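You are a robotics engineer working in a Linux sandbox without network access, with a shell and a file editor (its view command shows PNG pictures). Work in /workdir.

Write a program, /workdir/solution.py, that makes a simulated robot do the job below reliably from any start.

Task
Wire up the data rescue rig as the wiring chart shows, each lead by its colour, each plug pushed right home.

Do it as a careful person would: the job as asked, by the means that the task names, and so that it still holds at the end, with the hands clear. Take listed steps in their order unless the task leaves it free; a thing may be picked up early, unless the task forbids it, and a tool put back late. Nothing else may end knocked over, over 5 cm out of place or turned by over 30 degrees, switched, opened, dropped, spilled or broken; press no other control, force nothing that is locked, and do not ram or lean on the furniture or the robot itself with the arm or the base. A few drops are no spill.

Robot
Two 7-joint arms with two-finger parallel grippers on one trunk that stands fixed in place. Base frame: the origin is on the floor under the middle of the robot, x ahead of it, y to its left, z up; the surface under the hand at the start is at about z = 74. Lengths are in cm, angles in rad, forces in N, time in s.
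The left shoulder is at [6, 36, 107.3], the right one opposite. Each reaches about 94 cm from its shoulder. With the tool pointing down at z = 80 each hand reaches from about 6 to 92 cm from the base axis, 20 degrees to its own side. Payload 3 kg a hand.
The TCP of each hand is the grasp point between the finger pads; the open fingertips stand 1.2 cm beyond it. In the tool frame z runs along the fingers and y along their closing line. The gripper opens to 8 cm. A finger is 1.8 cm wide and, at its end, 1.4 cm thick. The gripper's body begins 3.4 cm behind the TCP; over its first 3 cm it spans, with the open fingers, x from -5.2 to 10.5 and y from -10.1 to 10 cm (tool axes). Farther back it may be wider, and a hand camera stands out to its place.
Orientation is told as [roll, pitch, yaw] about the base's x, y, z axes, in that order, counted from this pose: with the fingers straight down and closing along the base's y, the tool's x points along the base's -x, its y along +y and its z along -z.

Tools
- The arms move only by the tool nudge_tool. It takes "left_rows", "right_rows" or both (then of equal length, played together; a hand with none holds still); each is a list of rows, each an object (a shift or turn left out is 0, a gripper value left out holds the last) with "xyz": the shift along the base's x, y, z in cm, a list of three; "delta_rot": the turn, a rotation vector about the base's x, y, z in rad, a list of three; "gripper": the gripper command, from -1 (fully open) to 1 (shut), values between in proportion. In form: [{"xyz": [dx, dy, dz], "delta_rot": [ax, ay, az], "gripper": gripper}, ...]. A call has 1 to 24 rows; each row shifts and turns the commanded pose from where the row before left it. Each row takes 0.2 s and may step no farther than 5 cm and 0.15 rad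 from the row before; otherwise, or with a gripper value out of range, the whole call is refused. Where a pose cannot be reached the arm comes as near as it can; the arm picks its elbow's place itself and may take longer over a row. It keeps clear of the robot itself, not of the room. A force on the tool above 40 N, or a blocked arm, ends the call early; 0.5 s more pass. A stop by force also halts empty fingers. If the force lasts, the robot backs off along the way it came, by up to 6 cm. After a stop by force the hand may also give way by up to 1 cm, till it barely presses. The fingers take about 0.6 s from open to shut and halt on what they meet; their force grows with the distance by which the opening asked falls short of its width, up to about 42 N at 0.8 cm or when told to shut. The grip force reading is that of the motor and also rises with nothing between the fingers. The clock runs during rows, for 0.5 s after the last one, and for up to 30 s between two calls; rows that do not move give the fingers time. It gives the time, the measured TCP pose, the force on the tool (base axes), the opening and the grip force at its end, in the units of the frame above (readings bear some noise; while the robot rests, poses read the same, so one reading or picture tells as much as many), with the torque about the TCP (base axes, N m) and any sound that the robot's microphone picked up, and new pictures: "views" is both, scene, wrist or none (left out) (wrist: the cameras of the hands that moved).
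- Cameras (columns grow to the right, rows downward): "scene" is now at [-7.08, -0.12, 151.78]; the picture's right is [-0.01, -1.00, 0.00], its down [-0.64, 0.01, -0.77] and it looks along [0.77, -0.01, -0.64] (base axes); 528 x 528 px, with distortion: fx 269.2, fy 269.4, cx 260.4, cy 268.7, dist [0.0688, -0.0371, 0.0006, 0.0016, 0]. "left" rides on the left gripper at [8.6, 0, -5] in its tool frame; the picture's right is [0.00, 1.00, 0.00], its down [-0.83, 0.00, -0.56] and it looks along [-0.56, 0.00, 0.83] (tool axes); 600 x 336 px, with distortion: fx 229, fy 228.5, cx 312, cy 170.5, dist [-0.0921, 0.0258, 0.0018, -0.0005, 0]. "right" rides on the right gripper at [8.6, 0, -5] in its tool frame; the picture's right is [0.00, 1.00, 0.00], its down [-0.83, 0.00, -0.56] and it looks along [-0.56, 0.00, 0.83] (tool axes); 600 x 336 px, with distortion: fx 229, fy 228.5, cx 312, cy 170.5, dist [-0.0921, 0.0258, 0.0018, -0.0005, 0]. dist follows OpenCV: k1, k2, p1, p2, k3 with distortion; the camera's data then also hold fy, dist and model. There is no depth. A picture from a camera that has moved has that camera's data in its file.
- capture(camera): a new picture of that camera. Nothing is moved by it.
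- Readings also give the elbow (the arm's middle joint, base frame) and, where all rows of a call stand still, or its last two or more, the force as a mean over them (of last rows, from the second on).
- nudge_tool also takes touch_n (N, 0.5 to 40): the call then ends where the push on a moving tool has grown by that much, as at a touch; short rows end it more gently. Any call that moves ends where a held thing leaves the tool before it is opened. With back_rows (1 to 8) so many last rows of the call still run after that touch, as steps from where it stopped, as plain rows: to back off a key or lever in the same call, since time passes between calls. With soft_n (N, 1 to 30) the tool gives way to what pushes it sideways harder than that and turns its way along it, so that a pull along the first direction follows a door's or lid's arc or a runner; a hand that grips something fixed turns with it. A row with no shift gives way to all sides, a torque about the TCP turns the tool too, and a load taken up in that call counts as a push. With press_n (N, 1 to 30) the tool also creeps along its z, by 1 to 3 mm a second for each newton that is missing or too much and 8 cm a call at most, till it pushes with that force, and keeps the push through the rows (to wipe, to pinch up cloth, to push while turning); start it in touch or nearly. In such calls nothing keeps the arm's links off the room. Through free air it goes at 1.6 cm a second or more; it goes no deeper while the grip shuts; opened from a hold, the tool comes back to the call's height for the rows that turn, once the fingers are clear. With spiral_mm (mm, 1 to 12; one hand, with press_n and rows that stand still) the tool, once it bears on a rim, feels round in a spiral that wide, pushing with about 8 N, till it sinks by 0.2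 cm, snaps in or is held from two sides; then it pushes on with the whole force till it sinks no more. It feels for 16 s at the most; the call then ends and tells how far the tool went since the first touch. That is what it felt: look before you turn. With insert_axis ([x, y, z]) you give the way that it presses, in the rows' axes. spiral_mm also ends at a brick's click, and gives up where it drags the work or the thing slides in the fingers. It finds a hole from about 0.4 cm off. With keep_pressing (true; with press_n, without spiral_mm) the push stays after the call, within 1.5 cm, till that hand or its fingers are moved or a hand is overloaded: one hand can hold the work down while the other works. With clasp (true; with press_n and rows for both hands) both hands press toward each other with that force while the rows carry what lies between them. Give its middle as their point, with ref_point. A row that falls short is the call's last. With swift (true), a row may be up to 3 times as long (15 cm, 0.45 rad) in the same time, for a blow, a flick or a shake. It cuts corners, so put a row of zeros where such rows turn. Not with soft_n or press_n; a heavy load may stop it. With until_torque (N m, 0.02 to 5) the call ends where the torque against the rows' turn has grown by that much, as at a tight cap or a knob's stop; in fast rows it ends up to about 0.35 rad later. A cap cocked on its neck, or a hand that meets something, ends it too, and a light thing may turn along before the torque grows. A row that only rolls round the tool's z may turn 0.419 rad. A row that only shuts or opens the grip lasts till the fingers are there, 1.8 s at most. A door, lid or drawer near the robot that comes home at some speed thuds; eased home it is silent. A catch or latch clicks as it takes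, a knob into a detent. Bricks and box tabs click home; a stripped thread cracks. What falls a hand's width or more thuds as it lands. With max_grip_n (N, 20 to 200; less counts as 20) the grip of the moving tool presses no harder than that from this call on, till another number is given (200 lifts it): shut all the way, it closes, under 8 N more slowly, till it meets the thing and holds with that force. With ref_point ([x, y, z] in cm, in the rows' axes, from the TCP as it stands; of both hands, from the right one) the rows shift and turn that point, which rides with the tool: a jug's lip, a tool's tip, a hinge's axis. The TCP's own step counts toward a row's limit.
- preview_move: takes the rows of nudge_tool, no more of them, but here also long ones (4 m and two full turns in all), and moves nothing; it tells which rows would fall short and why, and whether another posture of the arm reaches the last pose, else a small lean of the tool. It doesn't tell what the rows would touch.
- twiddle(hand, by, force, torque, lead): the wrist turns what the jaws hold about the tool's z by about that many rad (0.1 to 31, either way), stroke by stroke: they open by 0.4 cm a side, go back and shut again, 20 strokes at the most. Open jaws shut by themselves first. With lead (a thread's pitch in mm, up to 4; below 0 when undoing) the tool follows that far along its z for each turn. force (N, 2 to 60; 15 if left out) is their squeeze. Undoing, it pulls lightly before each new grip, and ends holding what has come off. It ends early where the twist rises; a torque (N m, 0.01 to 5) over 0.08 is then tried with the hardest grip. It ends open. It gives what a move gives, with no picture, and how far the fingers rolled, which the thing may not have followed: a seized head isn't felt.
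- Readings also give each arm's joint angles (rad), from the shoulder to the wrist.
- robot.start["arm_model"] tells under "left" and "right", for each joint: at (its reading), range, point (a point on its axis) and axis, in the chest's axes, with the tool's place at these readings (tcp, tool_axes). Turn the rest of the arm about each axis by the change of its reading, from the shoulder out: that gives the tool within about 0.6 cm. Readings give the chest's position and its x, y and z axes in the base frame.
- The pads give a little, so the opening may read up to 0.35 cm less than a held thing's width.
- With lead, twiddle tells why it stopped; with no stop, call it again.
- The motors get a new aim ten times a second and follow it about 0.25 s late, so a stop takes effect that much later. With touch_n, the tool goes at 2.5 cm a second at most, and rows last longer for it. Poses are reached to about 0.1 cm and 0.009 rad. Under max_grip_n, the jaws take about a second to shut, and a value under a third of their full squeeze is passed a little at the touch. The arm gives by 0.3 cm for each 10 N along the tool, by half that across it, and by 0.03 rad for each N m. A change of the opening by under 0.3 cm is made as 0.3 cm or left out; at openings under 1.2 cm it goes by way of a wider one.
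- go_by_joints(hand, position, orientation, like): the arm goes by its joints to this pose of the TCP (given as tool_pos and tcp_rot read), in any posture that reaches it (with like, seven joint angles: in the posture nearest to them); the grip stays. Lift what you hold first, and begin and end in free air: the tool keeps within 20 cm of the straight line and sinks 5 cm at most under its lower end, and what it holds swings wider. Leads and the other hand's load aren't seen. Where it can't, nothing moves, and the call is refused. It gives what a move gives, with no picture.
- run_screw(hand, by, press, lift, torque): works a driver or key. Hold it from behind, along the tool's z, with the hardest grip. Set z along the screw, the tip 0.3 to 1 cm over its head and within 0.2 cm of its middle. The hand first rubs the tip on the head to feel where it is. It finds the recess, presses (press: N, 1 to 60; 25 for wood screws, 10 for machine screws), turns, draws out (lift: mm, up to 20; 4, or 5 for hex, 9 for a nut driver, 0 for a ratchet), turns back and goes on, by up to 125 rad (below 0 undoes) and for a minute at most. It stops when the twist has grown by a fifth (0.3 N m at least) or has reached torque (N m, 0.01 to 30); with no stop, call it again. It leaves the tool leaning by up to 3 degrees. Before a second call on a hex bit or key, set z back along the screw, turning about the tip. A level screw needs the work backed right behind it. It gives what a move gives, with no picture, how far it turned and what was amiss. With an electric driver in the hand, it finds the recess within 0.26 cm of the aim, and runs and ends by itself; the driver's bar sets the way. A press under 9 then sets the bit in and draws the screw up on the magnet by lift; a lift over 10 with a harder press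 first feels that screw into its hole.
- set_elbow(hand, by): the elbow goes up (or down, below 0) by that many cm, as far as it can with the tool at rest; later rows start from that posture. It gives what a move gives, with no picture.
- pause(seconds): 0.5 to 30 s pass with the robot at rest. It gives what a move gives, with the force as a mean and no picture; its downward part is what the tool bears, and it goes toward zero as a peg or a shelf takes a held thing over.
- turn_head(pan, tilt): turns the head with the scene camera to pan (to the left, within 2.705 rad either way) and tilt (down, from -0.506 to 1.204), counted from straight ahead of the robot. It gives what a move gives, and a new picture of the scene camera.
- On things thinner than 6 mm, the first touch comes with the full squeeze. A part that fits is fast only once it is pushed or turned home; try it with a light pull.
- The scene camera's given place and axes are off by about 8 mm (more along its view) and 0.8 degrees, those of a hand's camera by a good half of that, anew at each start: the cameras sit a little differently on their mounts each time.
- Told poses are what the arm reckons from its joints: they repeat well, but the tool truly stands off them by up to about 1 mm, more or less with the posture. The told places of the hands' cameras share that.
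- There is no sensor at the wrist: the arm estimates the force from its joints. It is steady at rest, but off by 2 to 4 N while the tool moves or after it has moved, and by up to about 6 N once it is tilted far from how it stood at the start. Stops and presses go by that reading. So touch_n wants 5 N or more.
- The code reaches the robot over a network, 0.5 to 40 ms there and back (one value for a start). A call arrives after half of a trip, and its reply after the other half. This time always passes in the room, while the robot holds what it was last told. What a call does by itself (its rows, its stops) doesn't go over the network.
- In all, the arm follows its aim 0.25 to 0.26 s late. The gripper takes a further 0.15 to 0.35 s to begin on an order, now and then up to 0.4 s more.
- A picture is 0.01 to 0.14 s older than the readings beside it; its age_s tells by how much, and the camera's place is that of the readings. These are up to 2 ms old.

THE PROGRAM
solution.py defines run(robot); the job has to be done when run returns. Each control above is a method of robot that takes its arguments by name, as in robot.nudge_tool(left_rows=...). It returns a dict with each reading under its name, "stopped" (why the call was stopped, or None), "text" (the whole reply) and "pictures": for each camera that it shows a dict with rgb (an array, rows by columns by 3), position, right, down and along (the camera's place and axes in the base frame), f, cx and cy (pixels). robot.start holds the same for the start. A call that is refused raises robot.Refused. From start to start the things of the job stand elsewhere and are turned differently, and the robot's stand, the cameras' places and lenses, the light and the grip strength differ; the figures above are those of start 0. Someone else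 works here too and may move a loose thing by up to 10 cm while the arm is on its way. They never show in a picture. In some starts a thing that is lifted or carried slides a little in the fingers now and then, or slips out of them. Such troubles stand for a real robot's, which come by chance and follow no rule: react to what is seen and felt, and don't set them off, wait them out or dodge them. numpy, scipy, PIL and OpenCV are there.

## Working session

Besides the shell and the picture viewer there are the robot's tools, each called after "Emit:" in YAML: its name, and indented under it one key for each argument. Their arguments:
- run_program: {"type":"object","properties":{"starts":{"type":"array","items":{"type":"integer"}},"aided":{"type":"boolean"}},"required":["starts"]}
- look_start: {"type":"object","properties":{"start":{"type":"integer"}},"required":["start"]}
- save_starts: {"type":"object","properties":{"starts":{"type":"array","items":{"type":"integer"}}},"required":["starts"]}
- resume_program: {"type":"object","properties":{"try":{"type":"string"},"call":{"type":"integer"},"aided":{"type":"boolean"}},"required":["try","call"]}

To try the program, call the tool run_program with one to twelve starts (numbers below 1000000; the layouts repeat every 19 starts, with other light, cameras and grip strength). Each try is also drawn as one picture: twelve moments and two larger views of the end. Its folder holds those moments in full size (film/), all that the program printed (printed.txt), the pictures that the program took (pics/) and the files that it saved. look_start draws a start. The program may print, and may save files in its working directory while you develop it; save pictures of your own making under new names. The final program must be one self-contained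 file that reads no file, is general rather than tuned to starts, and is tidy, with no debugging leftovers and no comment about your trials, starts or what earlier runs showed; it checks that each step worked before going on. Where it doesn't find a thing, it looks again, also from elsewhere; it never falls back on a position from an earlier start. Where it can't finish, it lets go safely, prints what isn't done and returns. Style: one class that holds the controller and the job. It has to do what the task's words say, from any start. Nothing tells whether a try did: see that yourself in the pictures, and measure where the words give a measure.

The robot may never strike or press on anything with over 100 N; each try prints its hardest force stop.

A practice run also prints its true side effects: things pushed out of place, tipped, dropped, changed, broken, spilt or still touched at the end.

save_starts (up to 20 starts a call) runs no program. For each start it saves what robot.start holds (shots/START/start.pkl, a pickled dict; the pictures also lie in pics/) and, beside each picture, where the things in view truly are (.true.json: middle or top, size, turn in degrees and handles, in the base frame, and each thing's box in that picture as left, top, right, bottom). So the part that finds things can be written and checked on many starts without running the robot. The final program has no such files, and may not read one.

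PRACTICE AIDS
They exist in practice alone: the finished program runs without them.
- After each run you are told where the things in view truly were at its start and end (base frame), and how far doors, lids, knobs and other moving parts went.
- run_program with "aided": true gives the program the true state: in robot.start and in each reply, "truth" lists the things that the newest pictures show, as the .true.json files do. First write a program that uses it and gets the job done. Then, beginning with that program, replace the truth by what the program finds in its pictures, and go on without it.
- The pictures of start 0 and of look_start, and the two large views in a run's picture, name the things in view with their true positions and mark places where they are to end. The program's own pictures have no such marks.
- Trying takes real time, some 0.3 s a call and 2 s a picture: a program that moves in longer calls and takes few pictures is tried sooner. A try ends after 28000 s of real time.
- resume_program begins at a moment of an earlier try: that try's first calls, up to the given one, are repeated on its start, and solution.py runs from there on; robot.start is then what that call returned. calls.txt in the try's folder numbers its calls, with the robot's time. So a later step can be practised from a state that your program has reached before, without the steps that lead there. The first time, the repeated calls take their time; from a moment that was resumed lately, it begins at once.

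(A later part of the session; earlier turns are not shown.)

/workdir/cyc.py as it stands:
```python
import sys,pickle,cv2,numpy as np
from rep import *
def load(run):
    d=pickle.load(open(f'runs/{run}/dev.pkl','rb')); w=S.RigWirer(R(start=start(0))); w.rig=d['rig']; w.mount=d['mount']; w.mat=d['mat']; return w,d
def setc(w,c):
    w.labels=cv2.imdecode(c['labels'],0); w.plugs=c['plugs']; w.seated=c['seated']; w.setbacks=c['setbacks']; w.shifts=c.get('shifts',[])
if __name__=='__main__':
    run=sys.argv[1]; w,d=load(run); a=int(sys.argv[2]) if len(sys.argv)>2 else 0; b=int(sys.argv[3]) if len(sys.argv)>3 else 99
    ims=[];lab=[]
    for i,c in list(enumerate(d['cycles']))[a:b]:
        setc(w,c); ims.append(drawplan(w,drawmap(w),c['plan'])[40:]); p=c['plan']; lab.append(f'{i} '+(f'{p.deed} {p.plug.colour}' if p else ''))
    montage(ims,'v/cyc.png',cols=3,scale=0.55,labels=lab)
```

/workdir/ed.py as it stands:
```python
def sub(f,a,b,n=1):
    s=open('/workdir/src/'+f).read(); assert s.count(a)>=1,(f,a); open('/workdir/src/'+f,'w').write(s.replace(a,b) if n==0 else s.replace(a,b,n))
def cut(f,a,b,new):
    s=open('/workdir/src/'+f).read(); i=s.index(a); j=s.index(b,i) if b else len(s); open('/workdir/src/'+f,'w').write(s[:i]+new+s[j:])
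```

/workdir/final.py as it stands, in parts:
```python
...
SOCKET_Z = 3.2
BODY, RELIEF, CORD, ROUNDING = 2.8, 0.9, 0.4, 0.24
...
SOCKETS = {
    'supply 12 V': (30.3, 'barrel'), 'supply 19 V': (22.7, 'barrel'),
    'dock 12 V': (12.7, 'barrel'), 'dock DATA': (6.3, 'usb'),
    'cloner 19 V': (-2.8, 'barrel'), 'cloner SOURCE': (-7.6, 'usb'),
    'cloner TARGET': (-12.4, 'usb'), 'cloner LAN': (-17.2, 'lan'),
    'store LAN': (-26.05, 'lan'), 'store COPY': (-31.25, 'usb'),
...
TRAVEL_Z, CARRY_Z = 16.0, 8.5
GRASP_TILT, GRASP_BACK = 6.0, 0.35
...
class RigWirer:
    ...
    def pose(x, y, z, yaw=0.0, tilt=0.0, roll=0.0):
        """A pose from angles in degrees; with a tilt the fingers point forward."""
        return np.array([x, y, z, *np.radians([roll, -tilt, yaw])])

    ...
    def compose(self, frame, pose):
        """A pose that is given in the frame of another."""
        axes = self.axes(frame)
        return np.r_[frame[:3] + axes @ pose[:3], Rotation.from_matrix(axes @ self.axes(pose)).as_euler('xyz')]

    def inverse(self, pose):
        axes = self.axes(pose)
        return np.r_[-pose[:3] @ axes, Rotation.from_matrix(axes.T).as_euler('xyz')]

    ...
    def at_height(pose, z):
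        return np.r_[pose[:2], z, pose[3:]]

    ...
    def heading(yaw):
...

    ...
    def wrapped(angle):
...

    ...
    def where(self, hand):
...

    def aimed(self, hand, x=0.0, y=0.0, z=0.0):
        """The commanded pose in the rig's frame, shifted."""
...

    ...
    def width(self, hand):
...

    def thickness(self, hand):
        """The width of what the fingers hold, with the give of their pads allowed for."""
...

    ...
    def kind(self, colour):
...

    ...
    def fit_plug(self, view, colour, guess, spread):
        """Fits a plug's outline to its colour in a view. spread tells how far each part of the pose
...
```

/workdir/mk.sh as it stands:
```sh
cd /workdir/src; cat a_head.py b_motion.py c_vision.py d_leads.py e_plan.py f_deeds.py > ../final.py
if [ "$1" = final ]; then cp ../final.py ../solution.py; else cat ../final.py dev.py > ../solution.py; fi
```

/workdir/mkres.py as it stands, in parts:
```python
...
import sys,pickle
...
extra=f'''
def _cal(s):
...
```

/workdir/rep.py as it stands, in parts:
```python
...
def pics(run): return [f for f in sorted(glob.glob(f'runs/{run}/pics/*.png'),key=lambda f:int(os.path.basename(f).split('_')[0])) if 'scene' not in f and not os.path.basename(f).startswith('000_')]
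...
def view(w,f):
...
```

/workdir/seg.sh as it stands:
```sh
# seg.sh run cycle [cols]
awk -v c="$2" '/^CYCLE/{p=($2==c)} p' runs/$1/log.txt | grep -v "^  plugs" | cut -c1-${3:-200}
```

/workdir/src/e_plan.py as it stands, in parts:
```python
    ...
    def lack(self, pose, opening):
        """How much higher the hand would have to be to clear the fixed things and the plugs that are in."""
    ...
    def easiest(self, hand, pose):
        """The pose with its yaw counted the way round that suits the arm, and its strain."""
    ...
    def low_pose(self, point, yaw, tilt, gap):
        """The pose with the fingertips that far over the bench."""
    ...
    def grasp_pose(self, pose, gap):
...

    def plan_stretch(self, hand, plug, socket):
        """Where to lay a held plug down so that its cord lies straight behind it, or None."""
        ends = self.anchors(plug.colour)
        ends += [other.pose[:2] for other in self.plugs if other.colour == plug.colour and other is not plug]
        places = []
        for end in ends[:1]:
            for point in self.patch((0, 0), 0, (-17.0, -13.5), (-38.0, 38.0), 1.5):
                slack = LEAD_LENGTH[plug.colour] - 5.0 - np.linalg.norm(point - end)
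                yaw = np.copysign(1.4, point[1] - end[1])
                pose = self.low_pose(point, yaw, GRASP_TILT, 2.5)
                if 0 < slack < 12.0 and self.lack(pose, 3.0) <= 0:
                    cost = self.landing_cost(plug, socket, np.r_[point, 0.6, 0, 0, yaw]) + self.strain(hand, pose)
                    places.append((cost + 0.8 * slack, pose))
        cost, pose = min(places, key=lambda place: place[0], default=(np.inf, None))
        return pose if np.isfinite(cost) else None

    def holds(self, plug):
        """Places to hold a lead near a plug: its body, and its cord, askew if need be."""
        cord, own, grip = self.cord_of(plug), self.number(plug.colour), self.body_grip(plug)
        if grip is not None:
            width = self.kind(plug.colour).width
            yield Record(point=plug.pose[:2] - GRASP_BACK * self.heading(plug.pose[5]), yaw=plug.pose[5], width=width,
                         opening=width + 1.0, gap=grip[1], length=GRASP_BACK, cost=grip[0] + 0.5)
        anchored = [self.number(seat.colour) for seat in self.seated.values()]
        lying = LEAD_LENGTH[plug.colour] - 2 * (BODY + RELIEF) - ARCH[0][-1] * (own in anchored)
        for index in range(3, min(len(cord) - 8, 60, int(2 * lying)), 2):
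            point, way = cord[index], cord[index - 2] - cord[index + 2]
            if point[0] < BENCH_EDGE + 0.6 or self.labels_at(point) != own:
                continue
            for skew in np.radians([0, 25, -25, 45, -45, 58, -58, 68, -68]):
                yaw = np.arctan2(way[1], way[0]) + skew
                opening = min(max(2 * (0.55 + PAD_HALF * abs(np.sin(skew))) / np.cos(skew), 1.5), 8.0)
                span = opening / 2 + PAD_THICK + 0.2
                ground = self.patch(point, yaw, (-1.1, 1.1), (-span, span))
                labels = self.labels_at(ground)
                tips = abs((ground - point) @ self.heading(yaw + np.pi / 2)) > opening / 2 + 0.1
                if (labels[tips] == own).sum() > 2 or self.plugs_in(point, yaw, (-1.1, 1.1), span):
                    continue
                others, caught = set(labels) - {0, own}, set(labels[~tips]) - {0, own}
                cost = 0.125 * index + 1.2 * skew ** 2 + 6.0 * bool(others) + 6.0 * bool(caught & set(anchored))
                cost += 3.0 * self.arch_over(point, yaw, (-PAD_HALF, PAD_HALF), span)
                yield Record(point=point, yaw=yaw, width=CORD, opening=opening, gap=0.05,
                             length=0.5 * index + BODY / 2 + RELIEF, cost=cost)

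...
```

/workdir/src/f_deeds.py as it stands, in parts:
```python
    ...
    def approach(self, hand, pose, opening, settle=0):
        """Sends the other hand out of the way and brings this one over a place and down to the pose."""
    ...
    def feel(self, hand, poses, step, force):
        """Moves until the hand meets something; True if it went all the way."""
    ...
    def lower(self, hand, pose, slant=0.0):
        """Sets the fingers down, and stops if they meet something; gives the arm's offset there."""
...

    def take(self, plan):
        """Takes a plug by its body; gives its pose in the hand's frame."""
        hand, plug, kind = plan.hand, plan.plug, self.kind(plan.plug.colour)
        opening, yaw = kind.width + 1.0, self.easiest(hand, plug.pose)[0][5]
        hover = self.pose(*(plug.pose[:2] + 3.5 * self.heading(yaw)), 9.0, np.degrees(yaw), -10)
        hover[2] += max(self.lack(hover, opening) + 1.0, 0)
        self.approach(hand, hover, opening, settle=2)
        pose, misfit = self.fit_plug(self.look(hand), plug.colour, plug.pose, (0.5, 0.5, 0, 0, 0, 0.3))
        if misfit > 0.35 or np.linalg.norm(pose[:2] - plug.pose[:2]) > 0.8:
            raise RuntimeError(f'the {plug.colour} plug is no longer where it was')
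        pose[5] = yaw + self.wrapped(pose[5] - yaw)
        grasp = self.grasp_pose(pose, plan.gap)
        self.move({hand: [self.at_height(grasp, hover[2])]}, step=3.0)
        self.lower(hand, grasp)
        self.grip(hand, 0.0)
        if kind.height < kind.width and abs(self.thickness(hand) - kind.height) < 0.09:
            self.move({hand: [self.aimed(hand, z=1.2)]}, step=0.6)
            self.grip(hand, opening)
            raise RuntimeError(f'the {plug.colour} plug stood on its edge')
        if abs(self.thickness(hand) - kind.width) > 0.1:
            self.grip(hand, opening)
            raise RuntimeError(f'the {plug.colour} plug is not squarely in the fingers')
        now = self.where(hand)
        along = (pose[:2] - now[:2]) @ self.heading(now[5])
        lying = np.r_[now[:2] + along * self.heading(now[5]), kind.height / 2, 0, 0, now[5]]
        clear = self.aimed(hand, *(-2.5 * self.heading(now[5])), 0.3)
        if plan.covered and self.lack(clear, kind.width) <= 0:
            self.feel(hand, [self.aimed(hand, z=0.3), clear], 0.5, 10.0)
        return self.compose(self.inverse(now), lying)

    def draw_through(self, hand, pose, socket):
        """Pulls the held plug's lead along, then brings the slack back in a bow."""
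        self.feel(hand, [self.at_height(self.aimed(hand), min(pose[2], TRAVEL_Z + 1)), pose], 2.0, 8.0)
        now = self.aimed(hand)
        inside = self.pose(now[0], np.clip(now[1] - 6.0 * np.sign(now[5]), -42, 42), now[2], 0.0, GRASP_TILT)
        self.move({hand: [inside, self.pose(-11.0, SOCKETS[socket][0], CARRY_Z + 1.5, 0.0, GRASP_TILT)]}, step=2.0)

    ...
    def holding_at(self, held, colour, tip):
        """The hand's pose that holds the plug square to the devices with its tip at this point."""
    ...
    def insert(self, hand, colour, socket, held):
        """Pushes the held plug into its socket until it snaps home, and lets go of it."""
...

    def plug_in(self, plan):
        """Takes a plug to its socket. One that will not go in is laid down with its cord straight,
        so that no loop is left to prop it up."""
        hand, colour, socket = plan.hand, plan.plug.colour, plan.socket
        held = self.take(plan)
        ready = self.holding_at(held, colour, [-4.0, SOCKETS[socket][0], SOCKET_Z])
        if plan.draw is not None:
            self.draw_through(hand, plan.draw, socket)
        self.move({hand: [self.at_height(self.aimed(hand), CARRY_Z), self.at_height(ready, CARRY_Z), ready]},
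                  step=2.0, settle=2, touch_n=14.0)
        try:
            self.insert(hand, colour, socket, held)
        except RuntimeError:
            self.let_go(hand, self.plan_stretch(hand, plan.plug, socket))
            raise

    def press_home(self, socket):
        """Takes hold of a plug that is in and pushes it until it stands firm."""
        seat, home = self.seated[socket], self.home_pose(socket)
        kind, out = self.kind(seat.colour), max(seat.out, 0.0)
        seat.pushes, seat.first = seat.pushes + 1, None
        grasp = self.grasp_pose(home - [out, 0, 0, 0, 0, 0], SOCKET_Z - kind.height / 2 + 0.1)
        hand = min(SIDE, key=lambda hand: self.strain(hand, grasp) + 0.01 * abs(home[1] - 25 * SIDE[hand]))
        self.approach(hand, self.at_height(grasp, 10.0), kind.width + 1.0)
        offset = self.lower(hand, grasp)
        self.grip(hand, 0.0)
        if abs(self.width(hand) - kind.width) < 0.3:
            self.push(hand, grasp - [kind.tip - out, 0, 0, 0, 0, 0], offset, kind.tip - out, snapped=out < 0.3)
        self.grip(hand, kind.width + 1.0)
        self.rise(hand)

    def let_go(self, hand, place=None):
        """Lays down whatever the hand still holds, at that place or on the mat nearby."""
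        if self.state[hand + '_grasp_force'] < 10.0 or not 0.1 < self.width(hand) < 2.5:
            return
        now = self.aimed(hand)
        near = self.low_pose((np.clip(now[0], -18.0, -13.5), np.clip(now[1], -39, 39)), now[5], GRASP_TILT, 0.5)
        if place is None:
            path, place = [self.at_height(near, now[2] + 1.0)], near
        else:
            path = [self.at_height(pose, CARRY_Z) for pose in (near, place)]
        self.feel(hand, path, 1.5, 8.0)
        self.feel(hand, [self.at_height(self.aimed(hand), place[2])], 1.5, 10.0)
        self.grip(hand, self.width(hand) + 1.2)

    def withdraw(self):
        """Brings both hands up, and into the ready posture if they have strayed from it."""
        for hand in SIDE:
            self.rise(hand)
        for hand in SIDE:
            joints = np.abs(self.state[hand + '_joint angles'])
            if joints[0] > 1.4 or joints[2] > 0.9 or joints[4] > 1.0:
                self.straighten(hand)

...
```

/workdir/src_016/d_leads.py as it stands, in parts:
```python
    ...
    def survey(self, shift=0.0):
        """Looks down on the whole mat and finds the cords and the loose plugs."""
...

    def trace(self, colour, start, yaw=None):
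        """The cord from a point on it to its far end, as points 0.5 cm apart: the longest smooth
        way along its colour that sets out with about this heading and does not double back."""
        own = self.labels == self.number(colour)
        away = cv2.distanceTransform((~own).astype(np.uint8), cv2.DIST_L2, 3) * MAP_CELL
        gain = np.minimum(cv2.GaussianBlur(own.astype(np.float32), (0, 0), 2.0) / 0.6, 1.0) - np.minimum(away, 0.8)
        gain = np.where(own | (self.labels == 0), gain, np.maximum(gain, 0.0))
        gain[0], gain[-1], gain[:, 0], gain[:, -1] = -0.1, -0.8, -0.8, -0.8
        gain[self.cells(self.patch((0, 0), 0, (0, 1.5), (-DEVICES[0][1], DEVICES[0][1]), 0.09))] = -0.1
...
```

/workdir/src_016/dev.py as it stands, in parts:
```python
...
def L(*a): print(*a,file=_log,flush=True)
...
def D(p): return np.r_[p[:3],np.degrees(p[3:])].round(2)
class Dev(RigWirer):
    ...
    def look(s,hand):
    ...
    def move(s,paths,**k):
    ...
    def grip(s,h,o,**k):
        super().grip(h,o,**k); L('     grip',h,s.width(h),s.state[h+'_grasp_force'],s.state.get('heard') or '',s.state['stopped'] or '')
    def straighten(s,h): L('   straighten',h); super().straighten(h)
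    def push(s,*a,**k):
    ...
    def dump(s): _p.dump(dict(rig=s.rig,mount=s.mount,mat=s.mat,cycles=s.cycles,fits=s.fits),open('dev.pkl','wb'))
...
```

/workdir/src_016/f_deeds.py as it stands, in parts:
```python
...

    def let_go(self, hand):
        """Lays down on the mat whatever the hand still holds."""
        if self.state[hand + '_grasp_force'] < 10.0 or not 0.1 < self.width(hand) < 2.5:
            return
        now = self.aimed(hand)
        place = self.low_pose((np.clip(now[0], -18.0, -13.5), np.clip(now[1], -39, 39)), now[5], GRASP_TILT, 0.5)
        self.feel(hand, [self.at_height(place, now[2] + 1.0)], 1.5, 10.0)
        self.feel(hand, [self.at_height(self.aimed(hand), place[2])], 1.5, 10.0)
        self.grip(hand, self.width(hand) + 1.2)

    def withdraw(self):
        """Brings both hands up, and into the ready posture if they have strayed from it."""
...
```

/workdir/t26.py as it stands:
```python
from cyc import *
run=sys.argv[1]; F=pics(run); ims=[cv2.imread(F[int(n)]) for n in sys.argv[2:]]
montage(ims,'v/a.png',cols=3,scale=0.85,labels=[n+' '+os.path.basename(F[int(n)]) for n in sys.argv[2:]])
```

```bash
cd /workdir; cat > t28.py <<'E'
from cyc import *
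A=np.array([0,10,20,28,36,45])
def pitch(w,hover,colour,pose):
    k=w.kind(colour); V=sorted(w.views,key=lambda v:abs(v.origin[1]-pose[1]))[:2]; out=[]
    for a in A:
        t=np.radians(a); z=max(k.height/2*np.cos(t)+1.4*np.sin(t),0.25*np.cos(t)+(1.4+k.tip)*np.sin(t))
        c=hover.origin+(pose[:3]-hover.origin)*(hover.origin[2]-z)/(hover.origin[2]-pose[2])
        g=np.r_[c,0,t,pose[5]]
        out.append([w.fit_plug(v,colour,g,(0.3,0.3,0,0,0,0))[1] for v in V+[hover]])
    return np.array(out)
res=[]
for run in sys.argv[1:]:
    w,d=load(run); F=pics(run)
    for i,c in enumerate(d['cycles']):
        p=c['plan']
        if p is None or p.deed!='grasp': continue
        f=[f for f in d['fits'] if f[0]==c['pic']+4]
        if not f or f[0][4]>0.35: continue
        w.views=[view(w,F[c['pic']+k]) for k in range(4)]
        m=pitch(w,view(w,F[c['pic']+4]),p.plug.colour,f[0][3])
        nxt=[f[4] for f in d['fits'] if f[0]==c['pic']+5]
        res.append((run,i,p.plug.colour,m,nxt))
pickle.dump(res,open('t28.pkl','wb'))
for run,i,c,m,nxt in res:
    s=m.sum(1); b=s.argmin()
    if (b>1 and s[0]-s[b]>0.02) or s[0]-s[b]>0.05 or (nxt and nxt[0]>0.3): print(run,i,c,A[b],round(s[0]-s[b],2),(m[0]-m[b]).round(2),s.round(2),np.round(nxt,2))
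print(len(res))
E
time python t28.py $(cd runs; ls -d 01[5678]_*)
```

```text
015_start57 1 yellow 36 0.08 [ 0.03 -0.02  0.07] [0.42 0.42 0.39 0.35 0.34 0.37] [0.09 0.09]
015_start57 9 red 28 0.05 [ 0.04 -0.04  0.05] [0.35 0.33 0.32 0.31 0.34 0.5 ] [0.09 0.09]
015_start58 4 yellow 36 0.09 [ 0.05 -0.01  0.05] [0.41 0.37 0.35 0.33 0.32 0.55] [0.07 0.08]
015_start59 1 yellow 28 0.07 [-0.    0.02  0.04] [0.43 0.41 0.39 0.37 0.38 0.47] [0.09 0.09]
015_start59 2 yellow 28 0.1 [0.02 0.03 0.05] [0.44 0.41 0.38 0.35 0.35 0.43] [0.12 0.08]
015_start59 6 blue 20 0.03 [0.01 0.02 0.  ] [0.44 0.43 0.41 0.42 0.45 0.53] [0.11 0.1 ]
015_start60 9 red 36 0.07 [ 0.04 -0.02  0.04] [0.37 0.34 0.33 0.3  0.3  0.55] [0.09 0.09]
015_start61 1 yellow 28 0.09 [0.01 0.03 0.04] [0.43 0.39 0.38 0.34 0.35 0.39] [0.17 0.08]
015_start61 3 yellow 28 0.11 [0.03 0.03 0.05] [0.45 0.41 0.38 0.34 0.36 0.43] [0.09 0.08]
015_start62 6 yellow 36 0.03 [ 0.05 -0.08  0.06] [0.43 0.44 0.44 0.42 0.4  0.41] [0.12 0.07]
015_start63 4 yellow 36 0.07 [ 0.04 -0.04  0.06] [0.46 0.45 0.44 0.41 0.4  0.43] [0.11 0.08]
015_start63 9 green 28 0.05 [0.04 0.   0.01] [0.3  0.28 0.26 0.25 0.29 0.54] [0.08 0.08]
015_start64 4 yellow 36 0.07 [ 0.05 -0.03  0.04] [0.45 0.44 0.43 0.4  0.38 0.41] [0.08 0.08]
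015_start65 0 yellow 36 0.11 [ 0.05 -0.01  0.07] [0.44 0.4  0.37 0.34 0.32 0.71] [0.08 0.09]
015_start65 1 yellow 36 0.08 [ 0.04 -0.01  0.06] [0.46 0.44 0.41 0.38 0.38 0.41] [0.09 0.08]
015_start75 36 yellow 20 0.04 [0.01 0.01 0.03] [0.42 0.39 0.38 0.38 0.42 0.5 ] [0.08 0.09]
016_start66 1 red 20 0.02 [0.   0.   0.01] [0.35 0.33 0.33 0.34 0.41 0.48] [0.09 0.08]
016_start66 10 blue 28 0.19 [ 0.17 -0.    0.02] [0.56 0.48 0.4  0.37 0.39 0.51] [0.62 0.51]
016_start66 11 blue 28 0.29 [0.03 0.22 0.04] [0.56 0.44 0.32 0.27 0.31 0.41] [0.57 0.61]
016_start66 14 blue 20 0.18 [0.07 0.09 0.02] [0.46 0.36 0.28 0.3  0.4  0.58] [0.52 0.51]
016_start66 17 blue 28 0.28 [0.02 0.23 0.03] [0.55 0.43 0.32 0.27 0.32 0.44] [0.63 0.4 ]
016_start66 18 blue 28 0.29 [0.04 0.21 0.04] [0.56 0.43 0.3  0.27 0.37 0.53] [0.6  0.53]
016_start66 19 blue 28 0.26 [0.02 0.19 0.05] [0.55 0.44 0.34 0.29 0.31 0.41] [0.59 0.52]
016_start66 22 blue 28 0.38 [0.04 0.28 0.05] [0.63 0.49 0.35 0.25 0.29 0.43] [0.97 0.3 ]
016_start66 24 blue 28 0.35 [0.05 0.24 0.06] [0.6  0.47 0.33 0.25 0.29 0.44] [0.97 0.37]
016_start66 28 blue 28 0.35 [0.09 0.19 0.06] [0.61 0.48 0.35 0.26 0.28 0.4 ] [0.98 0.31]
016_start66 31 blue 28 0.36 [0.08 0.22 0.06] [0.62 0.49 0.35 0.26 0.27 0.4 ] [0.99 0.31]
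016_start66 32 blue 28 0.26 [0.02 0.19 0.05] [0.56 0.45 0.36 0.3  0.31 0.41] [0.6  0.52]
016_start66 36 blue 36 0.36 [0.1  0.18 0.07] [0.62 0.51 0.38 0.28 0.27 0.37] [0.95 0.31]
016_start66 40 blue 28 0.33 [0.09 0.18 0.06] [0.6  0.48 0.35 0.27 0.28 0.39] [0.97 0.31]
016_start66 44 blue 28 0.33 [0.07 0.2  0.06] [0.61 0.49 0.37 0.28 0.29 0.4 ] [0.97 0.31]
016_start66 51 blue 20 0.1 [0.03 0.06 0.01] [0.44 0.35 0.34 0.38 0.46 0.61] [0.33 0.15]
016_start67 1 yellow 36 0.1 [0.02 0.03 0.05] [0.47 0.45 0.41 0.37 0.37 0.42] [0.1  0.09]
016_start67 7 yellow 36 0.05 [ 0.04 -0.04  0.05] [0.43 0.41 0.41 0.39 0.38 0.39] [0.08 0.09]
016_start67 10 blue 28 0.02 [ 0.02 -0.    0.  ] [0.36 0.35 0.35 0.34 0.35 0.43] [0.14 0.12]
016_start68 3 yellow 20 0.02 [-0.03  0.03  0.03] [0.37 0.35 0.35 0.36 0.42 0.49] [0.33 0.14]
016_start68 9 green 20 0.01 [ 0.02  0.   -0.01] [0.29 0.28 0.28 0.29 0.49 0.49] [1.   0.73]
016_start69 0 green 20 0.03 [0.01 0.02 0.  ] [0.32 0.3  0.29 0.3  0.34 0.39] [0.09 0.08]
016_start69 4 yellow 36 0.05 [ 0.05 -0.07  0.06] [0.43 0.42 0.41 0.39 0.38 0.41] [0.09 0.09]
016_start69 11 red 36 0.02 [ 0.04 -0.08  0.06] [0.46 0.45 0.46 0.45 0.43 0.47] [0.08 0.08]
016_start70 3 red 28 0.06 [ 0.03 -0.01  0.04] [0.36 0.33 0.32 0.3  0.32 0.49] [0.12 0.08]
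016_start70 14 yellow 28 0.08 [0.03 0.   0.05] [0.41 0.37 0.35 0.33 0.37 0.44] [0.07 0.08]
016_start70 16 blue 10 0.0 [ 0.   -0.01  0.01] [0.42 0.42 0.45 0.51 0.57 0.71] [0.31 0.2 ]
016_start71 0 red 20 0.03 [0.01 0.   0.02] [0.37 0.34 0.34 0.35 0.42 0.5 ] [0.1  0.09]
016_start71 2 yellow 36 0.1 [ 0.05 -0.    0.06] [0.42 0.38 0.36 0.32 0.31 0.38] [0.1  0.08]
016_start71 3 yellow 28 0.06 [-0.    0.03  0.03] [0.4  0.37 0.36 0.34 0.36 0.45] [0.08 0.09]
016_start71 5 blue 20 0.03 [0.01 0.01 0.02] [0.45 0.43 0.42 0.45 0.49 0.57] [0.12 0.11]
016_start72 2 yellow 36 0.1 [0.04 0.02 0.04] [0.46 0.44 0.4  0.38 0.36 0.39] [0.13 0.08]
016_start73 2 yellow 36 0.1 [0.04 0.01 0.05] [0.42 0.39 0.36 0.33 0.32 0.61] [0.08 0.08]
016_start74 1 yellow 28 0.09 [ 0.04 -0.02  0.07] [0.63 0.58 0.56 0.54 0.54 0.65] []
016_start74 4 yellow 36 0.09 [ 0.05 -0.04  0.08] [0.62 0.57 0.56 0.53 0.53 0.61] []
016_start94 11 yellow 36 0.1 [0.05 0.   0.05] [0.44 0.39 0.38 0.34 0.34 0.36] [0.1  0.08]
016_start94 16 yellow 20 0.04 [0.   0.01 0.03] [0.4  0.36 0.36 0.36 0.39 0.47] [0.08 0.08]
017_start66 0 blue 28 0.3 [0.03 0.23 0.04] [0.56 0.44 0.32 0.27 0.31 0.42] [0.6 0.5]
017_start66 1 blue 28 0.23 [0.04 0.14 0.05] [0.54 0.44 0.35 0.31 0.34 0.47] [0.98 0.43]
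017_start66 2 blue 28 0.23 [0.04 0.15 0.05] [0.54 0.45 0.36 0.31 0.34 0.48] [1.01 0.43]
017_start66 7 blue 36 0.32 [0.07 0.2  0.06] [0.62 0.49 0.37 0.29 0.29 0.41] [1.   0.34]
017_start66 8 blue 36 0.26 [0.22 0.02 0.03] [0.59 0.5  0.39 0.33 0.32 0.44] [0.98 0.34]
017_start66 11 blue 20 0.05 [0.02 0.01 0.02] [0.46 0.41 0.41 0.42 0.48 0.6 ] [0.23 0.12]
018_start66 0 blue 28 0.29 [0.02 0.22 0.04] [0.56 0.44 0.33 0.28 0.32 0.44] [0.52 0.58]
018_start66 1 blue 28 0.11 [0.04 0.06 0.01] [0.49 0.43 0.39 0.39 0.43 0.54] [0.36 0.29]
018_start66 2 blue 28 0.16 [0.04 0.1  0.02] [0.51 0.44 0.36 0.35 0.39 0.51] [0.52 0.5 ]
204
real	2m0.195s
user	1m59.515s
sys	0m0.835s
```

```bash
cd /workdir; cat > e1.py <<'E'
from ed import *
cut('e_plan.py','    def plan_stretch(self','    def holds(self','')
cut('f_deeds.py','    def let_go(self','    def withdraw(self','''    def let_go(self, hand):
        """Lays down on the mat whatever the hand still holds."""
        if self.state[hand + '_grasp_force'] < 10.0 or not 0.1 < self.width(hand) < 2.5:
            return
        now = self.aimed(hand)
        place = self.low_pose((np.clip(now[0], -18.0, -13.5), np.clip(now[1], -39, 39)), now[5], GRASP_TILT, 0.5)
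        self.feel(hand, [self.at_height(place, now[2] + 1.0)], 1.5, 10.0)
        self.feel(hand, [self.at_height(self.aimed(hand), place[2])], 1.5, 10.0)
        self.grip(hand, self.width(hand) + 1.2)

''')
cut('f_deeds.py','    def plug_in(self','    def press_home(self','''    def plug_in(self, plan):
        hand, colour, socket = plan.hand, plan.plug.colour, plan.socket
        held = self.take(plan)
        ready = self.holding_at(held, colour, [-4.0, SOCKETS[socket][0], SOCKET_Z])
        if plan.draw is not None:
            self.draw_through(hand, plan.draw, socket)
        self.move({hand: [self.at_height(self.aimed(hand), CARRY_Z), self.at_height(ready, CARRY_Z), ready]},
                  step=2.0, settle=2, touch_n=14.0)
        self.insert(hand, colour, socket, held)

''')
cut('f_deeds.py','    def take(self','    def draw_through(self','''    def flatten(self, hand, kind, pose, gap):
        """Takes a propped plug lightly and presses it flat on the mat; gives its pose there."""
        rise = pose[2] + GRASP_BACK * np.sin(pose[4]) - kind.height / 2
        offset = self.lower(hand, self.grasp_pose(pose, max(rise, gap)))
        self.grip(hand, kind.width - 0.25)
        before = self.where(hand)
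        back = (BODY / 2 + kind.tip) * (1 - np.cos(pose[4])) * self.heading(pose[5])
        goal = self.grasp_pose(pose - [*back, 0, 0, 0, 0], gap - 0.1)
        self.feel(hand, [goal + offset] * 2, 0.15, 22.0)
        if self.where(hand)[2] > goal[2] + 0.55:
            self.grip(hand, kind.width + 1.0)
            self.lower(hand, self.grasp_pose(pose, gap))
        return pose + np.r_[(self.where(hand) - before)[:2], 0, 0, 0, 0]

    def take(self, plan):
        """Takes a plug by its body; gives its pose in the hand's frame."""
        hand, plug, kind = plan.hand, plan.plug, self.kind(plan.plug.colour)
        opening, yaw = kind.width + 1.0, self.easiest(hand, plug.pose)[0][5]
        hover = self.pose(*(plug.pose[:2] + 3.5 * self.heading(yaw)), 9.0, np.degrees(yaw), -10)
        hover[2] += max(self.lack(hover, opening) + 1.0, 0)
        self.approach(hand, hover, opening, settle=2)
        view = self.look(hand)
        pose, misfit = self.fit_plug(view, plug.colour, plug.pose, (0.5, 0.5, 0, 0, 0, 0.3))
        if misfit > 0.35 or np.linalg.norm(pose[:2] - plug.pose[:2]) > 0.8:
            raise RuntimeError(f'the {plug.colour} plug is no longer where it was')
        pose[5] = yaw + self.wrapped(pose[5] - yaw)
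        pose = self.fit_pitch(view, plug.colour, pose)
        self.move({hand: [self.at_height(self.grasp_pose(pose, plan.gap), hover[2])]}, step=3.0)
        if pose[4] > 0:
            pose = self.flatten(hand, kind, pose, plan.gap)
        else:
            self.lower(hand, self.grasp_pose(pose, plan.gap))
        self.grip(hand, 0.0)
        if kind.height < kind.width and abs(self.thickness(hand) - kind.height) < 0.09:
            self.move({hand: [self.aimed(hand, z=1.2)]}, step=0.6)
            self.grip(hand, opening)
            raise RuntimeError(f'the {plug.colour} plug stood on its edge')
        if abs(self.thickness(hand) - kind.width) > 0.1:
            self.grip(hand, opening)
            raise RuntimeError(f'the {plug.colour} plug is not squarely in the fingers')
        now = self.where(hand)
        along = (pose[:2] - now[:2]) @ self.heading(now[5])
        lying = np.r_[now[:2] + along * self.heading(now[5]), kind.height / 2, 0, 0, now[5]]
        clear = self.aimed(hand, *(-2.5 * self.heading(now[5])), 0.3)
        if plan.covered and self.lack(clear, kind.width) <= 0:
            self.feel(hand, [self.aimed(hand, z=0.3), clear], 0.5, 10.0)
        return self.compose(self.inverse(now), lying)

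''')
sub('d_leads.py','    def trace(self','''    def fit_pitch(self, view, colour, flat):
        """A plug's pose from a view that took it for flat: its cord may prop it up on its tip,
        which shows in the views of the survey."""
        kind, options = self.kind(colour), []
        others = sorted(self.views, key=lambda other: abs(other.origin[1] - flat[1]))[:2]
        for pitch in np.radians([0, 16, 22, 28, 35, 43]):
            z = max(kind.height / 2 * np.cos(pitch), 0.25 * np.cos(pitch) + (BODY / 2 + kind.tip) * np.sin(pitch))
            middle = view.origin + (flat[:3] - view.origin) * (view.origin[2] - z) / (view.origin[2] - flat[2])
            pose = np.r_[middle, 0, pitch, flat[5]]
            misfit = sum(self.fit_plug(other, colour, pose, (0.3, 0.3, 0, 0, 0, 0))[1] for other in others)
            options.append((misfit + 0.08 * (pitch > 0), pose))
        return min(options, key=lambda option: option[0])[1]

    def trace(self''')
sub('dev.py',"    def straighten(s,h)","    def flatten(s,h,k,p,g):\n        L('   flatten',D(p)); s.story.append('F'); return super().flatten(h,k,p,g)\n    def straighten(s,h)")
E
python e1.py; bash mk.sh; python mkres.py 016_start66 11 2
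```

```text
['255 426.6 s nudge_tool', '256 427.7 s nudge_tool', '257 429.4 s nudge_tool', '258 432.3 s nudge_tool', '259 432.3 s capture', '260 432.4 s capture', '261 434.3 s nudge_tool', '262 434.3 s capture', '263 434.3 s capture']
```

Emit:
resume_program:
  try: "016_start66"
  call: 257

```text
start 66: the program ran to its end; ended at 490 s after 35 calls; force stops 0; side effects: none; picture: runs/019_start66/film.png
truly, at the start (base frame, cm): red lead middle [50.9, 6.2, 74.5]; red plug middle [57.8, 27.1, 74.6], turned -15.0 degrees; red plug middle [46.3, -15.1, 74.6], turned 180.0 degrees; yellow lead middle [45.3, -1.9, 74.3]; yellow plug middle [46.5, 23.6, 74.6], turned -3.0 degrees; yellow plug middle [44.1, -27.4, 74.6], turned 177.0 degrees; blue lead middle [47.2, -14.4, 74.3]; blue plug middle [37.6, 2.7, 72.3], turned 66.0 degrees; blue plug middle [47.0, -35.5, 74.5], turned 167.0 degrees; green lead middle [58.8, -16.5, 74.3]; green plug middle [60.6, 5.7, 74.6], turned -5.0 degrees; green plug middle [57.0, -38.6, 74.6], turned 175.0 degrees; lithium cell middle [56.5, -64.7, 75.3], turned -90.0 degrees; lithium cell middle [61.7, -64.7, 75.3], turned 90.0 degrees; lithium cell middle [66.9, -64.7, 75.3], turned -90.0 degrees; lithium cell middle [56.5, -74.3, 75.3], turned 90.0 degrees
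truly, at the end (base frame, cm): red lead middle [51.2, 11.3, 75.5]; red plug middle [62.2, 20.3, 77.2], turned -90.0 degrees; red plug middle [62.2, 2.7, 77.2], turned -90.0 degrees; yellow lead middle [50.2, 0.4, 75.5]; yellow plug middle [62.2, 12.7, 77.2], turned -90.0 degrees; yellow plug middle [62.2, -12.8, 77.2], turned -90.0 degrees; blue lead middle [47.9, -13.4, 75.8]; blue plug middle [50.5, -18.1, 75.1], turned -66.0 degrees; blue plug middle [62.2, -3.7, 77.2], turned -90.0 degrees; green lead middle [51.4, -16.8, 74.3]; green plug middle [59.8, 3.3, 74.6], turned -33.0 degrees; green plug middle [51.3, -38.0, 74.6], turned -158.0 degrees; soft brush middle [50.0, 46.3, 79.9], turned -90.0 degrees; swab tube middle [56.6, 46.3, 79.7], turned -90.0 degrees; screen cleaner middle [53.3, 39.7, 79.6], turned -90.0 degrees; lithium cell middle [56.5, -64.7, 75.3], turned -90.0 degrees
Trying again: the blue plug has turned in the fingers
Not done: blue into cloner SOURCE, green into cloner LAN, green into store LAN
 0:g-bF! 1:r-g
```

```bash
cd /workdir; r=$(ls runs | tail -1); bash seg.sh $r 0 130 | grep -v " left \["; python t26.py $r 4 5 6
```

```text
CYCLE 0 t 434.2 pic 0 cpu 0.0 seats r-0.11/0.13 y-0.08/0.11 b-0.16/0.13 y-0.06/0.10 r-0.05/0.13
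  PLAN grasp blue [-13.1   -9.07   0.5    0.     0.    18.73] cost 0.5 {'socket': 'cloner SOURCE', 'hand': 'right', 'gap': 0.42, '
     440.9 right [-9.76 -7.9   8.99 -0.29 10.08 18.64] lag [-0.03 -0.05  0.01] F [-2.  1.  2.] 2.67 [-0.3  0.5  0.7  2.2 -0.4  0.8
   fit pic 4 blue guess [-13.1   -9.07   0.5    0.     0.    18.73] -> [-13.02  -9.04   0.5    0.     0.    19.19] 0.12
     442.4 right [-13.55  -9.26   8.96  -0.4   -5.9   19.04] lag [-0.02  0.02  0.04] F [-2. -1. -0.] 2.67 [-0.3  0.3  0.6  2.5 -0.
   flatten [-13.23  -9.13   1.3    0.    28.    19.19]
     443.5 right [-13.58  -9.24   4.86  -0.52  -5.79  19.1 ] lag [ 0.01 -0.   -0.01] F [-2.  0.  0.] 2.67 [-0.2  0.4  0.4  2.5 -0.
     446.1 right [-13.51  -9.25   2.21  -0.52  -5.79  19.04] lag [-0.04  0.01  0.03] F [ 0. -2. -1.] 2.67 [-0.1  0.5  0.4  2.4 -0.
     grip right 1.68 17.1  
     448.9 right [-13.69  -9.27   1.93  -0.17  -6.3   19.1 ] lag [-0.12 -0.06 -0.33] F [-2.  0.  7.] 1.65 [-0.1  0.5  0.3  2.4 -0.
     grip right 1.65 16.9  
     457.9 right [-6.59 -7.65  4.62 -0.29 -6.13  0.02] lag [-0.02  0.05  0.01] F [-1. -1.  1.] 1.65 [-0.1  0.5  0.4  2.2 -0.7  0.4
   fit pic 5 blue guess [-6.28 -7.65  3.19 -0.11  0.17  0.  ] -> [-6.28 -7.5   3.19 -0.11  0.17  0.  ] 0.42
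   fit pic 5 blue guess [-6.28 -7.65  3.19 -0.11  0.17  0.  ] -> [-6.28 -7.53  3.72 -0.11 20.19  0.  ] 0.18
  TROUBLE the blue plug has turned in the fingers
     461.5 right [-13.48  -7.63   5.7   -0.29  -6.13   0.02] lag [-0.02  0.03 -0.07] F [-0.  0.  1.] 1.65 [-0.1  0.4  0.4  2.5 -0.
     463.9 right [-13.52  -7.63   1.93  -0.29  -6.13   0.02] lag [0. 0. 0.] F [-2. -2.  2.] 1.65 [ 0.   0.5  0.3  2.4 -0.9  0.2  1
     grip right 2.87 0.2  
     466.8 right [-13.53  -7.6   15.97  -0.17  -6.13   0.02] lag [ 0.01 -0.03  0.03] F [-2. -0. -1.] 2.87 [-0.3  0.1  0.7  2.5 -0.
```

```bash
cd /workdir; cat > e1.py <<'E'
from ed import *
cut('f_deeds.py','    def flatten(self','    def take(self','''    def flatten(self, hand, kind, pose, gap):
        """Takes a propped plug lightly and presses it flat on the mat; gives its pose there."""
        rise = pose[2] + GRASP_BACK * np.sin(pose[4]) - kind.height / 2
        offset = self.lower(hand, self.grasp_pose(pose, max(rise, gap)))
        self.grip(hand, kind.width - 0.25)
        before = self.where(hand)
        back = (BODY / 2 + kind.tip) * (1 - np.cos(pose[4])) * self.heading(pose[5])
        goal = self.grasp_pose(pose - [*back, 0, 0, 0, 0], 0.0)
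        self.feel(hand, [goal + offset, goal + offset - [0, 0, 0.7, 0, 0, 0]], 0.15, 18.0)
        if self.where(hand)[2] > goal[2] + 0.7:
            self.grip(hand, kind.width + 1.0)
            self.lower(hand, self.grasp_pose(pose, gap))
        return pose + np.r_[(self.where(hand) - before)[:2], 0, 0, 0, 0]

''')
E
python e1.py; bash mk.sh; python mkres.py 016_start66 11 1
```

```text
['255 426.6 s nudge_tool', '256 427.7 s nudge_tool', '257 429.4 s nudge_tool', '258 432.3 s nudge_tool', '259 432.3 s capture', '260 432.4 s capture', '261 434.3 s nudge_tool', '262 434.3 s capture', '263 434.3 s capture']
```

Emit:
resume_program:
  try: "016_start66"
  call: 257

```text
start 66: the program ran to its end; ended at 479 s after 33 calls; force stops 0; side effects: none; picture: runs/020_start66/film.png
truly, at the start (base frame, cm): red lead middle [50.9, 6.2, 74.5]; red plug middle [57.8, 27.1, 74.6], turned -15.0 degrees; red plug middle [46.3, -15.1, 74.6], turned 180.0 degrees; yellow lead middle [45.3, -1.9, 74.3]; yellow plug middle [46.5, 23.6, 74.6], turned -3.0 degrees; yellow plug middle [44.1, -27.4, 74.6], turned 177.0 degrees; blue lead middle [47.2, -14.4, 74.3]; blue plug middle [37.6, 2.7, 72.3], turned 66.0 degrees; blue plug middle [47.0, -35.5, 74.5], turned 167.0 degrees; green lead middle [58.8, -16.5, 74.3]; green plug middle [60.6, 5.7, 74.6], turned -5.0 degrees; green plug middle [57.0, -38.6, 74.6], turned 175.0 degrees; lithium cell middle [56.5, -64.7, 75.3], turned -90.0 degrees; lithium cell middle [61.7, -64.7, 75.3], turned 90.0 degrees; lithium cell middle [66.9, -64.7, 75.3], turned -90.0 degrees; lithium cell middle [56.5, -74.3, 75.3], turned 90.0 degrees
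truly, at the end (base frame, cm): red lead middle [51.2, 11.3, 75.5]; red plug middle [62.2, 20.3, 77.2], turned -90.0 degrees; red plug middle [62.2, 2.7, 77.2], turned -90.0 degrees; yellow lead middle [50.2, 0.4, 75.5]; yellow plug middle [62.2, 12.7, 77.2], turned -90.0 degrees; yellow plug middle [62.2, -12.8, 77.2], turned -90.0 degrees; blue lead middle [52.4, -13.3, 75.9]; blue plug middle [62.2, -17.6, 77.2], turned -90.0 degrees; blue plug middle [62.2, -3.7, 77.2], turned -90.0 degrees; green lead middle [53.0, -16.7, 74.3]; green plug middle [59.8, 3.3, 74.6], turned -33.0 degrees; green plug middle [56.7, -37.5, 74.6], turned -159.0 degrees; soft brush middle [50.0, 46.3, 79.9], turned -90.0 degrees; swab tube middle [56.6, 46.3, 79.7], turned -90.0 degrees; screen cleaner middle [53.3, 39.7, 79.6], turned -90.0 degrees; lithium cell middle [56.5, -64.7, 75.3], turned -90.0 degrees
Not done: green into cloner LAN, green into store LAN
 0:g-bF.
```

```bash
cd /workdir; r=$(ls runs | tail -1); bash seg.sh $r 0 230 | grep -v " left \[" | cut -c1-110,150-230; python t26.py $r 4 5
```

```text
CYCLE 0 t 434.1 pic 0 cpu 0.0 seats r-0.13/0.13 y-0.08/0.11 b-0.16/0.13 y-0.06/0.10 r-0.05/0.13
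  PLAN grasp blue [-13.11  -9.07   0.5    0.     0.    18.72] cost 0.5 {'socket': 'cloner SOURCE', 'hand': 'ried': np.False_}
     441.6 right [-9.8  -7.93  9.   -0.17 10.03 18.64] lag [ 0.01 -0.02  0.  ] F [-1.  0.  0.] 2.67 [-0.3  0.5
   fit pic 4 blue guess [-13.11  -9.07   0.5    0.     0.    18.72] -> [-13.06  -9.03   0.5    0.     0.    19
     443.1 right [-13.57  -9.24   9.    -0.29  -6.02  18.92] lag [-0.04  0.01  0.  ] F [-1. -1.  1.] 2.67 [-0.
   flatten [-13.27  -9.12   1.3    0.    28.    19.14]
     444.2 right [-13.58  -9.21   4.86  -0.4   -5.9   19.04] lag [-0.03 -0.02 -0.01] F [-1. -1.  1.] 2.67 [-0.
     446.8 right [-13.63  -9.28   2.27  -0.4   -5.9   19.04] lag [-0.01  0.03 -0.03] F [-1. -2.  0.] 2.67 [-0.
     grip right 1.65 17.9  
     450.7 right [-13.86  -9.33   1.61  -0.57  -6.42  19.04] lag [0. 0. 0.] F [-1. -2.  3.] 1.65 [-0.1  0.5  0 11 (right hand): the force on the tool changed by as much as was asked; the comm
     grip right 1.65 17.6  
     459.7 right [-6.7  -7.6   4.26  0.23 -5.33 -0.1 ] lag [ 0.03 -0.    0.07] F [-1. -1.  2.] 1.65 [-0.1  0.6
   fit pic 5 blue guess [-6.34 -7.59  3.13  0.63  0.57 -0.03] -> [-6.34 -7.5   3.13  0.63  0.57 -0.03] 0.38
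   fit pic 5 blue guess [-6.34 -7.59  3.13  0.63  0.57 -0.03] -> [-6.34 -7.53  3.56  0.63 11.55 -0.03] 0.11
     461.1 right [ -4.26  -7.63   3.82  -0.11 -14.32  -0.1 ] lag [-0.01 -0.04  0.09] F [-1. -1.  0.] 1.65 [ 0.
     462.2 right [ -3.7   -7.66   3.94  -0.11 -14.21  -0.1 ] lag [ 0.02 -0.04  0.05] F [-1. -0. -0.] 1.65 [ 0.
   start push [ -2.77  -7.66   3.91  -0.41 -15.     0.12]
     463.1 right [ -3.46  -7.68   3.95  -0.11 -14.21  -0.1 ] lag [ 0.03 -0.03  0.03] F [-1. -1. -0.] 1.65 [ 0.
     464.1 right [ -3.18  -7.71   3.98  -0.11 -14.21  -0.1 ] lag [ 0.  0. -0.] F [-2. -1.  0.] 1.65 [ 0.   0.6
     465.0 right [ -2.99  -7.74   3.96  -0.11 -14.21  -0.1 ] lag [0.06 0.03 0.02] F [-2. -1.  0.] 1.65 [ 0.   
     465.9 right [ -2.76  -7.72   4.01  -0.11 -14.32   0.02] lag [ 0.08  0.01 -0.03] F [-5. -1.  3.] 1.65 [ 0.
     466.9 right [ -2.67  -7.69   4.04  -0.23 -14.32  -0.1 ] lag [ 0.24 -0.02 -0.06] F [-8. -2.  4.] 1.65 [ 0.
     467.8 right [ -2.52  -7.69   4.02  -0.11 -14.21   0.02] lag [ 0.34 -0.02 -0.04] F [-10.  -2.   4.] 1.65 [
     468.8 right [ -2.43  -7.67   4.    -0.23 -14.09   0.02] lag [ 0.5  -0.04 -0.02] F [-16.  -2.   6.] 1.65 [
     469.7 right [ -2.01  -7.65   3.98  -0.29 -14.5    0.13] lag [ 0.33 -0.06 -0.  ] F [-11.  -2.   4.] 1.65 [p 
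     470.6 right [ -1.98  -7.65   3.94  -0.29 -14.38   0.25] lag [ 0.55 -0.06  0.04] F [-19.  -2.   5.] 1.65 [
     471.6 right [ -1.93  -7.63   3.9   -0.29 -14.09   0.25] lag [ 0.75 -0.08  0.08] F [-23.  -2.   4.] 1.65 [
     472.5 right [ -1.93  -7.63   3.89  -0.29 -14.32   0.25] lag [ 0.31 -0.08  0.09] F [-9. -1.  0.] 1.65 [ 0.
   push (True, np.float64(0.8398421519498698))
     grip right 2.74 0.1  
     475.6 right [ -1.61  -7.78  15.89  -0.17 -14.32   0.13] lag [-0.01  0.07  0.11] F [-1.  0. -1.] 2.74 [-0.
```

```bash
cd /workdir; python mkres.py 016_start66 22 2;  python mkres.py 016_start66 10 2
```

```text
['473 809.5 s nudge_tool', '474 811.2 s nudge_tool', '475 814.7 s nudge_tool', '476 814.7 s capture', '477 814.7 s capture', '478 817.2 s nudge_tool', '479 817.3 s capture', '480 817.3 s capture']
['238 387.8 s nudge_tool', '239 393.4 s nudge_tool', '240 393.5 s capture', '241 393.5 s capture', '242 395.4 s nudge_tool', '243 395.4 s capture']
```

Emit:
resume_program:
  try: "016_start66"
  call: 238

```text
start 66: the program ran to its end; ended at 499 s after 59 calls; force stops 0; side effects: none; picture: runs/021_start66/film.png
truly, at the start (base frame, cm): red lead middle [50.9, 6.2, 74.5]; red plug middle [57.8, 27.1, 74.6], turned -15.0 degrees; red plug middle [46.3, -15.1, 74.6], turned 180.0 degrees; yellow lead middle [45.3, -1.9, 74.3]; yellow plug middle [46.5, 23.6, 74.6], turned -3.0 degrees; yellow plug middle [44.1, -27.4, 74.6], turned 177.0 degrees; blue lead middle [47.2, -14.4, 74.3]; blue plug middle [37.6, 2.7, 72.3], turned 66.0 degrees; blue plug middle [47.0, -35.5, 74.5], turned 167.0 degrees; green lead middle [58.8, -16.5, 74.3]; green plug middle [60.6, 5.7, 74.6], turned -5.0 degrees; green plug middle [57.0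, -38.6, 74.6], turned 175.0 degrees; lithium cell middle [56.5, -64.7, 75.3], turned -90.0 degrees; lithium cell middle [61.7, -64.7, 75.3], turned 90.0 degrees; lithium cell middle [66.9, -64.7, 75.3], turned -90.0 degrees; lithium cell middle [56.5, -74.3, 75.3], turned 90.0 degrees
truly, at the end (base frame, cm): red lead middle [51.2, 11.3, 75.5]; red plug middle [62.2, 20.3, 77.2], turned -90.0 degrees; red plug middle [62.2, 2.7, 77.2], turned -90.0 degrees; yellow lead middle [50.3, 0.4, 75.4]; yellow plug middle [62.2, 12.7, 77.2], turned -90.0 degrees; yellow plug middle [62.2, -12.8, 77.2], turned -90.0 degrees; blue lead middle [56.5, -15.6, 76.4]; blue plug middle [62.2, -17.6, 77.2], turned 90.0 degrees; blue plug middle [61.9, -4.0, 77.1], turned -80.0 degrees; green lead middle [53.0, -16.7, 74.3]; green plug middle [59.8, 3.3, 74.6], turned -32.0 degrees; green plug middle [56.7, -37.5, 74.6], turned -159.0 degrees; soft brush middle [50.0, 46.3, 79.9], turned -90.0 degrees; swab tube middle [56.6, 46.3, 79.7], turned -90.0 degrees; screen cleaner middle [53.3, 39.7, 79.6], turned -90.0 degrees; lithium cell middle [56.5, -64.7, 75.3], turned -90.0 degrees
Trying again: the right hand did not get down to its place
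Not done: green into cloner LAN, green into store LAN
 0:c-b A! 1:g-b.
```

```bash
cd /workdir; r=$(ls runs | tail -1); grep "fit pic\|flatten\|grip\|stopped\|push\|TROUB" runs/$r/log.txt | cut -c1-130;  python mkres.py 016_start66 22 2
```

```text
     grip left 0.3 25.3  
     grip left 1.78 0.0  
  TROUBLE the right hand did not get down to its place
   fit pic 12 blue guess [ -20.54   -8.18    0.5     0.      0.   -159.52] -> [ -20.47   -8.35    0.5     0.      0.   -159.1 ] 0.
     grip right 1.62 25.2  
   fit pic 13 blue guess [-6.31 -7.76  3.16  0.06 -0.34  0.02] -> [-6.31 -7.68  3.16  0.06 -0.34  0.02] 0.15
   fit pic 13 blue guess [-6.31 -7.76  3.16  0.06 -0.34  0.02] -> [-6.31 -7.69  3.2   0.06 -1.02  0.02] 0.14
   start push [-2.6  -7.67  4.21  0.23 -6.13 -0.  ]
   push (True, np.float64(0.9964227843752189))
     grip right 2.74 0.1  
['473 809.5 s nudge_tool', '474 811.2 s nudge_tool', '475 814.7 s nudge_tool', '476 814.7 s capture', '477 814.7 s capture', '478 817.2 s nudge_tool', '479 817.3 s capture', '480 817.3 s capture']
```

Emit:
resume_program:
  try: "016_start66"
  call: 474

```text
start 66: the program ran to its end; ended at 892 s after 49 calls; force stops 0; side effects: none; picture: runs/022_start66/film.png
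truly, at the start (base frame, cm): red lead middle [50.9, 6.2, 74.5]; red plug middle [57.8, 27.1, 74.6], turned -15.0 degrees; red plug middle [46.3, -15.1, 74.6], turned 180.0 degrees; yellow lead middle [45.3, -1.9, 74.3]; yellow plug middle [46.5, 23.6, 74.6], turned -3.0 degrees; yellow plug middle [44.1, -27.4, 74.6], turned 177.0 degrees; blue lead middle [47.2, -14.4, 74.3]; blue plug middle [37.6, 2.7, 72.3], turned 66.0 degrees; blue plug middle [47.0, -35.5, 74.5], turned 167.0 degrees; green lead middle [58.8, -16.5, 74.3]; green plug middle [60.6, 5.7, 74.6], turned -5.0 degrees; green plug middle [57.0, -38.6, 74.6], turned 175.0 degrees; lithium cell middle [56.5, -64.7, 75.3], turned -90.0 degrees; lithium cell middle [61.7, -64.7, 75.3], turned 90.0 degrees; lithium cell middle [66.9, -64.7, 75.3], turned -90.0 degrees; lithium cell middle [56.5, -74.3, 75.3], turned 90.0 degrees
truly, at the end (base frame, cm): red lead middle [51.2, 11.3, 75.5]; red plug middle [62.2, 20.3, 77.2], turned -90.0 degrees; red plug middle [62.2, 2.7, 77.2], turned -90.0 degrees; yellow lead middle [50.3, 0.1, 75.4]; yellow plug middle [62.2, 12.7, 77.2], turned -90.0 degrees; yellow plug middle [62.2, -12.8, 77.2], turned -90.0 degrees; blue lead middle [53.8, -15.2, 76.1]; blue plug middle [62.2, -17.6, 77.2], turned -90.0 degrees; blue plug middle [62.2, -3.7, 77.2], turned -89.0 degrees; green lead middle [49.5, -39.9, 75.0]; green plug middle [51.1, -27.7, 74.6], turned -41.0 degrees; green plug middle [62.4, -36.1, 77.2], turned -90.0 degrees; soft brush middle [50.0, 46.3, 79.9], turned -90.0 degrees; swab tube middle [56.6, 46.3, 79.7], turned -90.0 degrees; screen cleaner middle [53.3, 39.7, 79.6], turned -90.0 degrees; lithium cell middle [56.5, -64.7, 75.3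], turned -90.0 degrees
Not done: green into cloner LAN
 0:g-bF. 1:c-g
```

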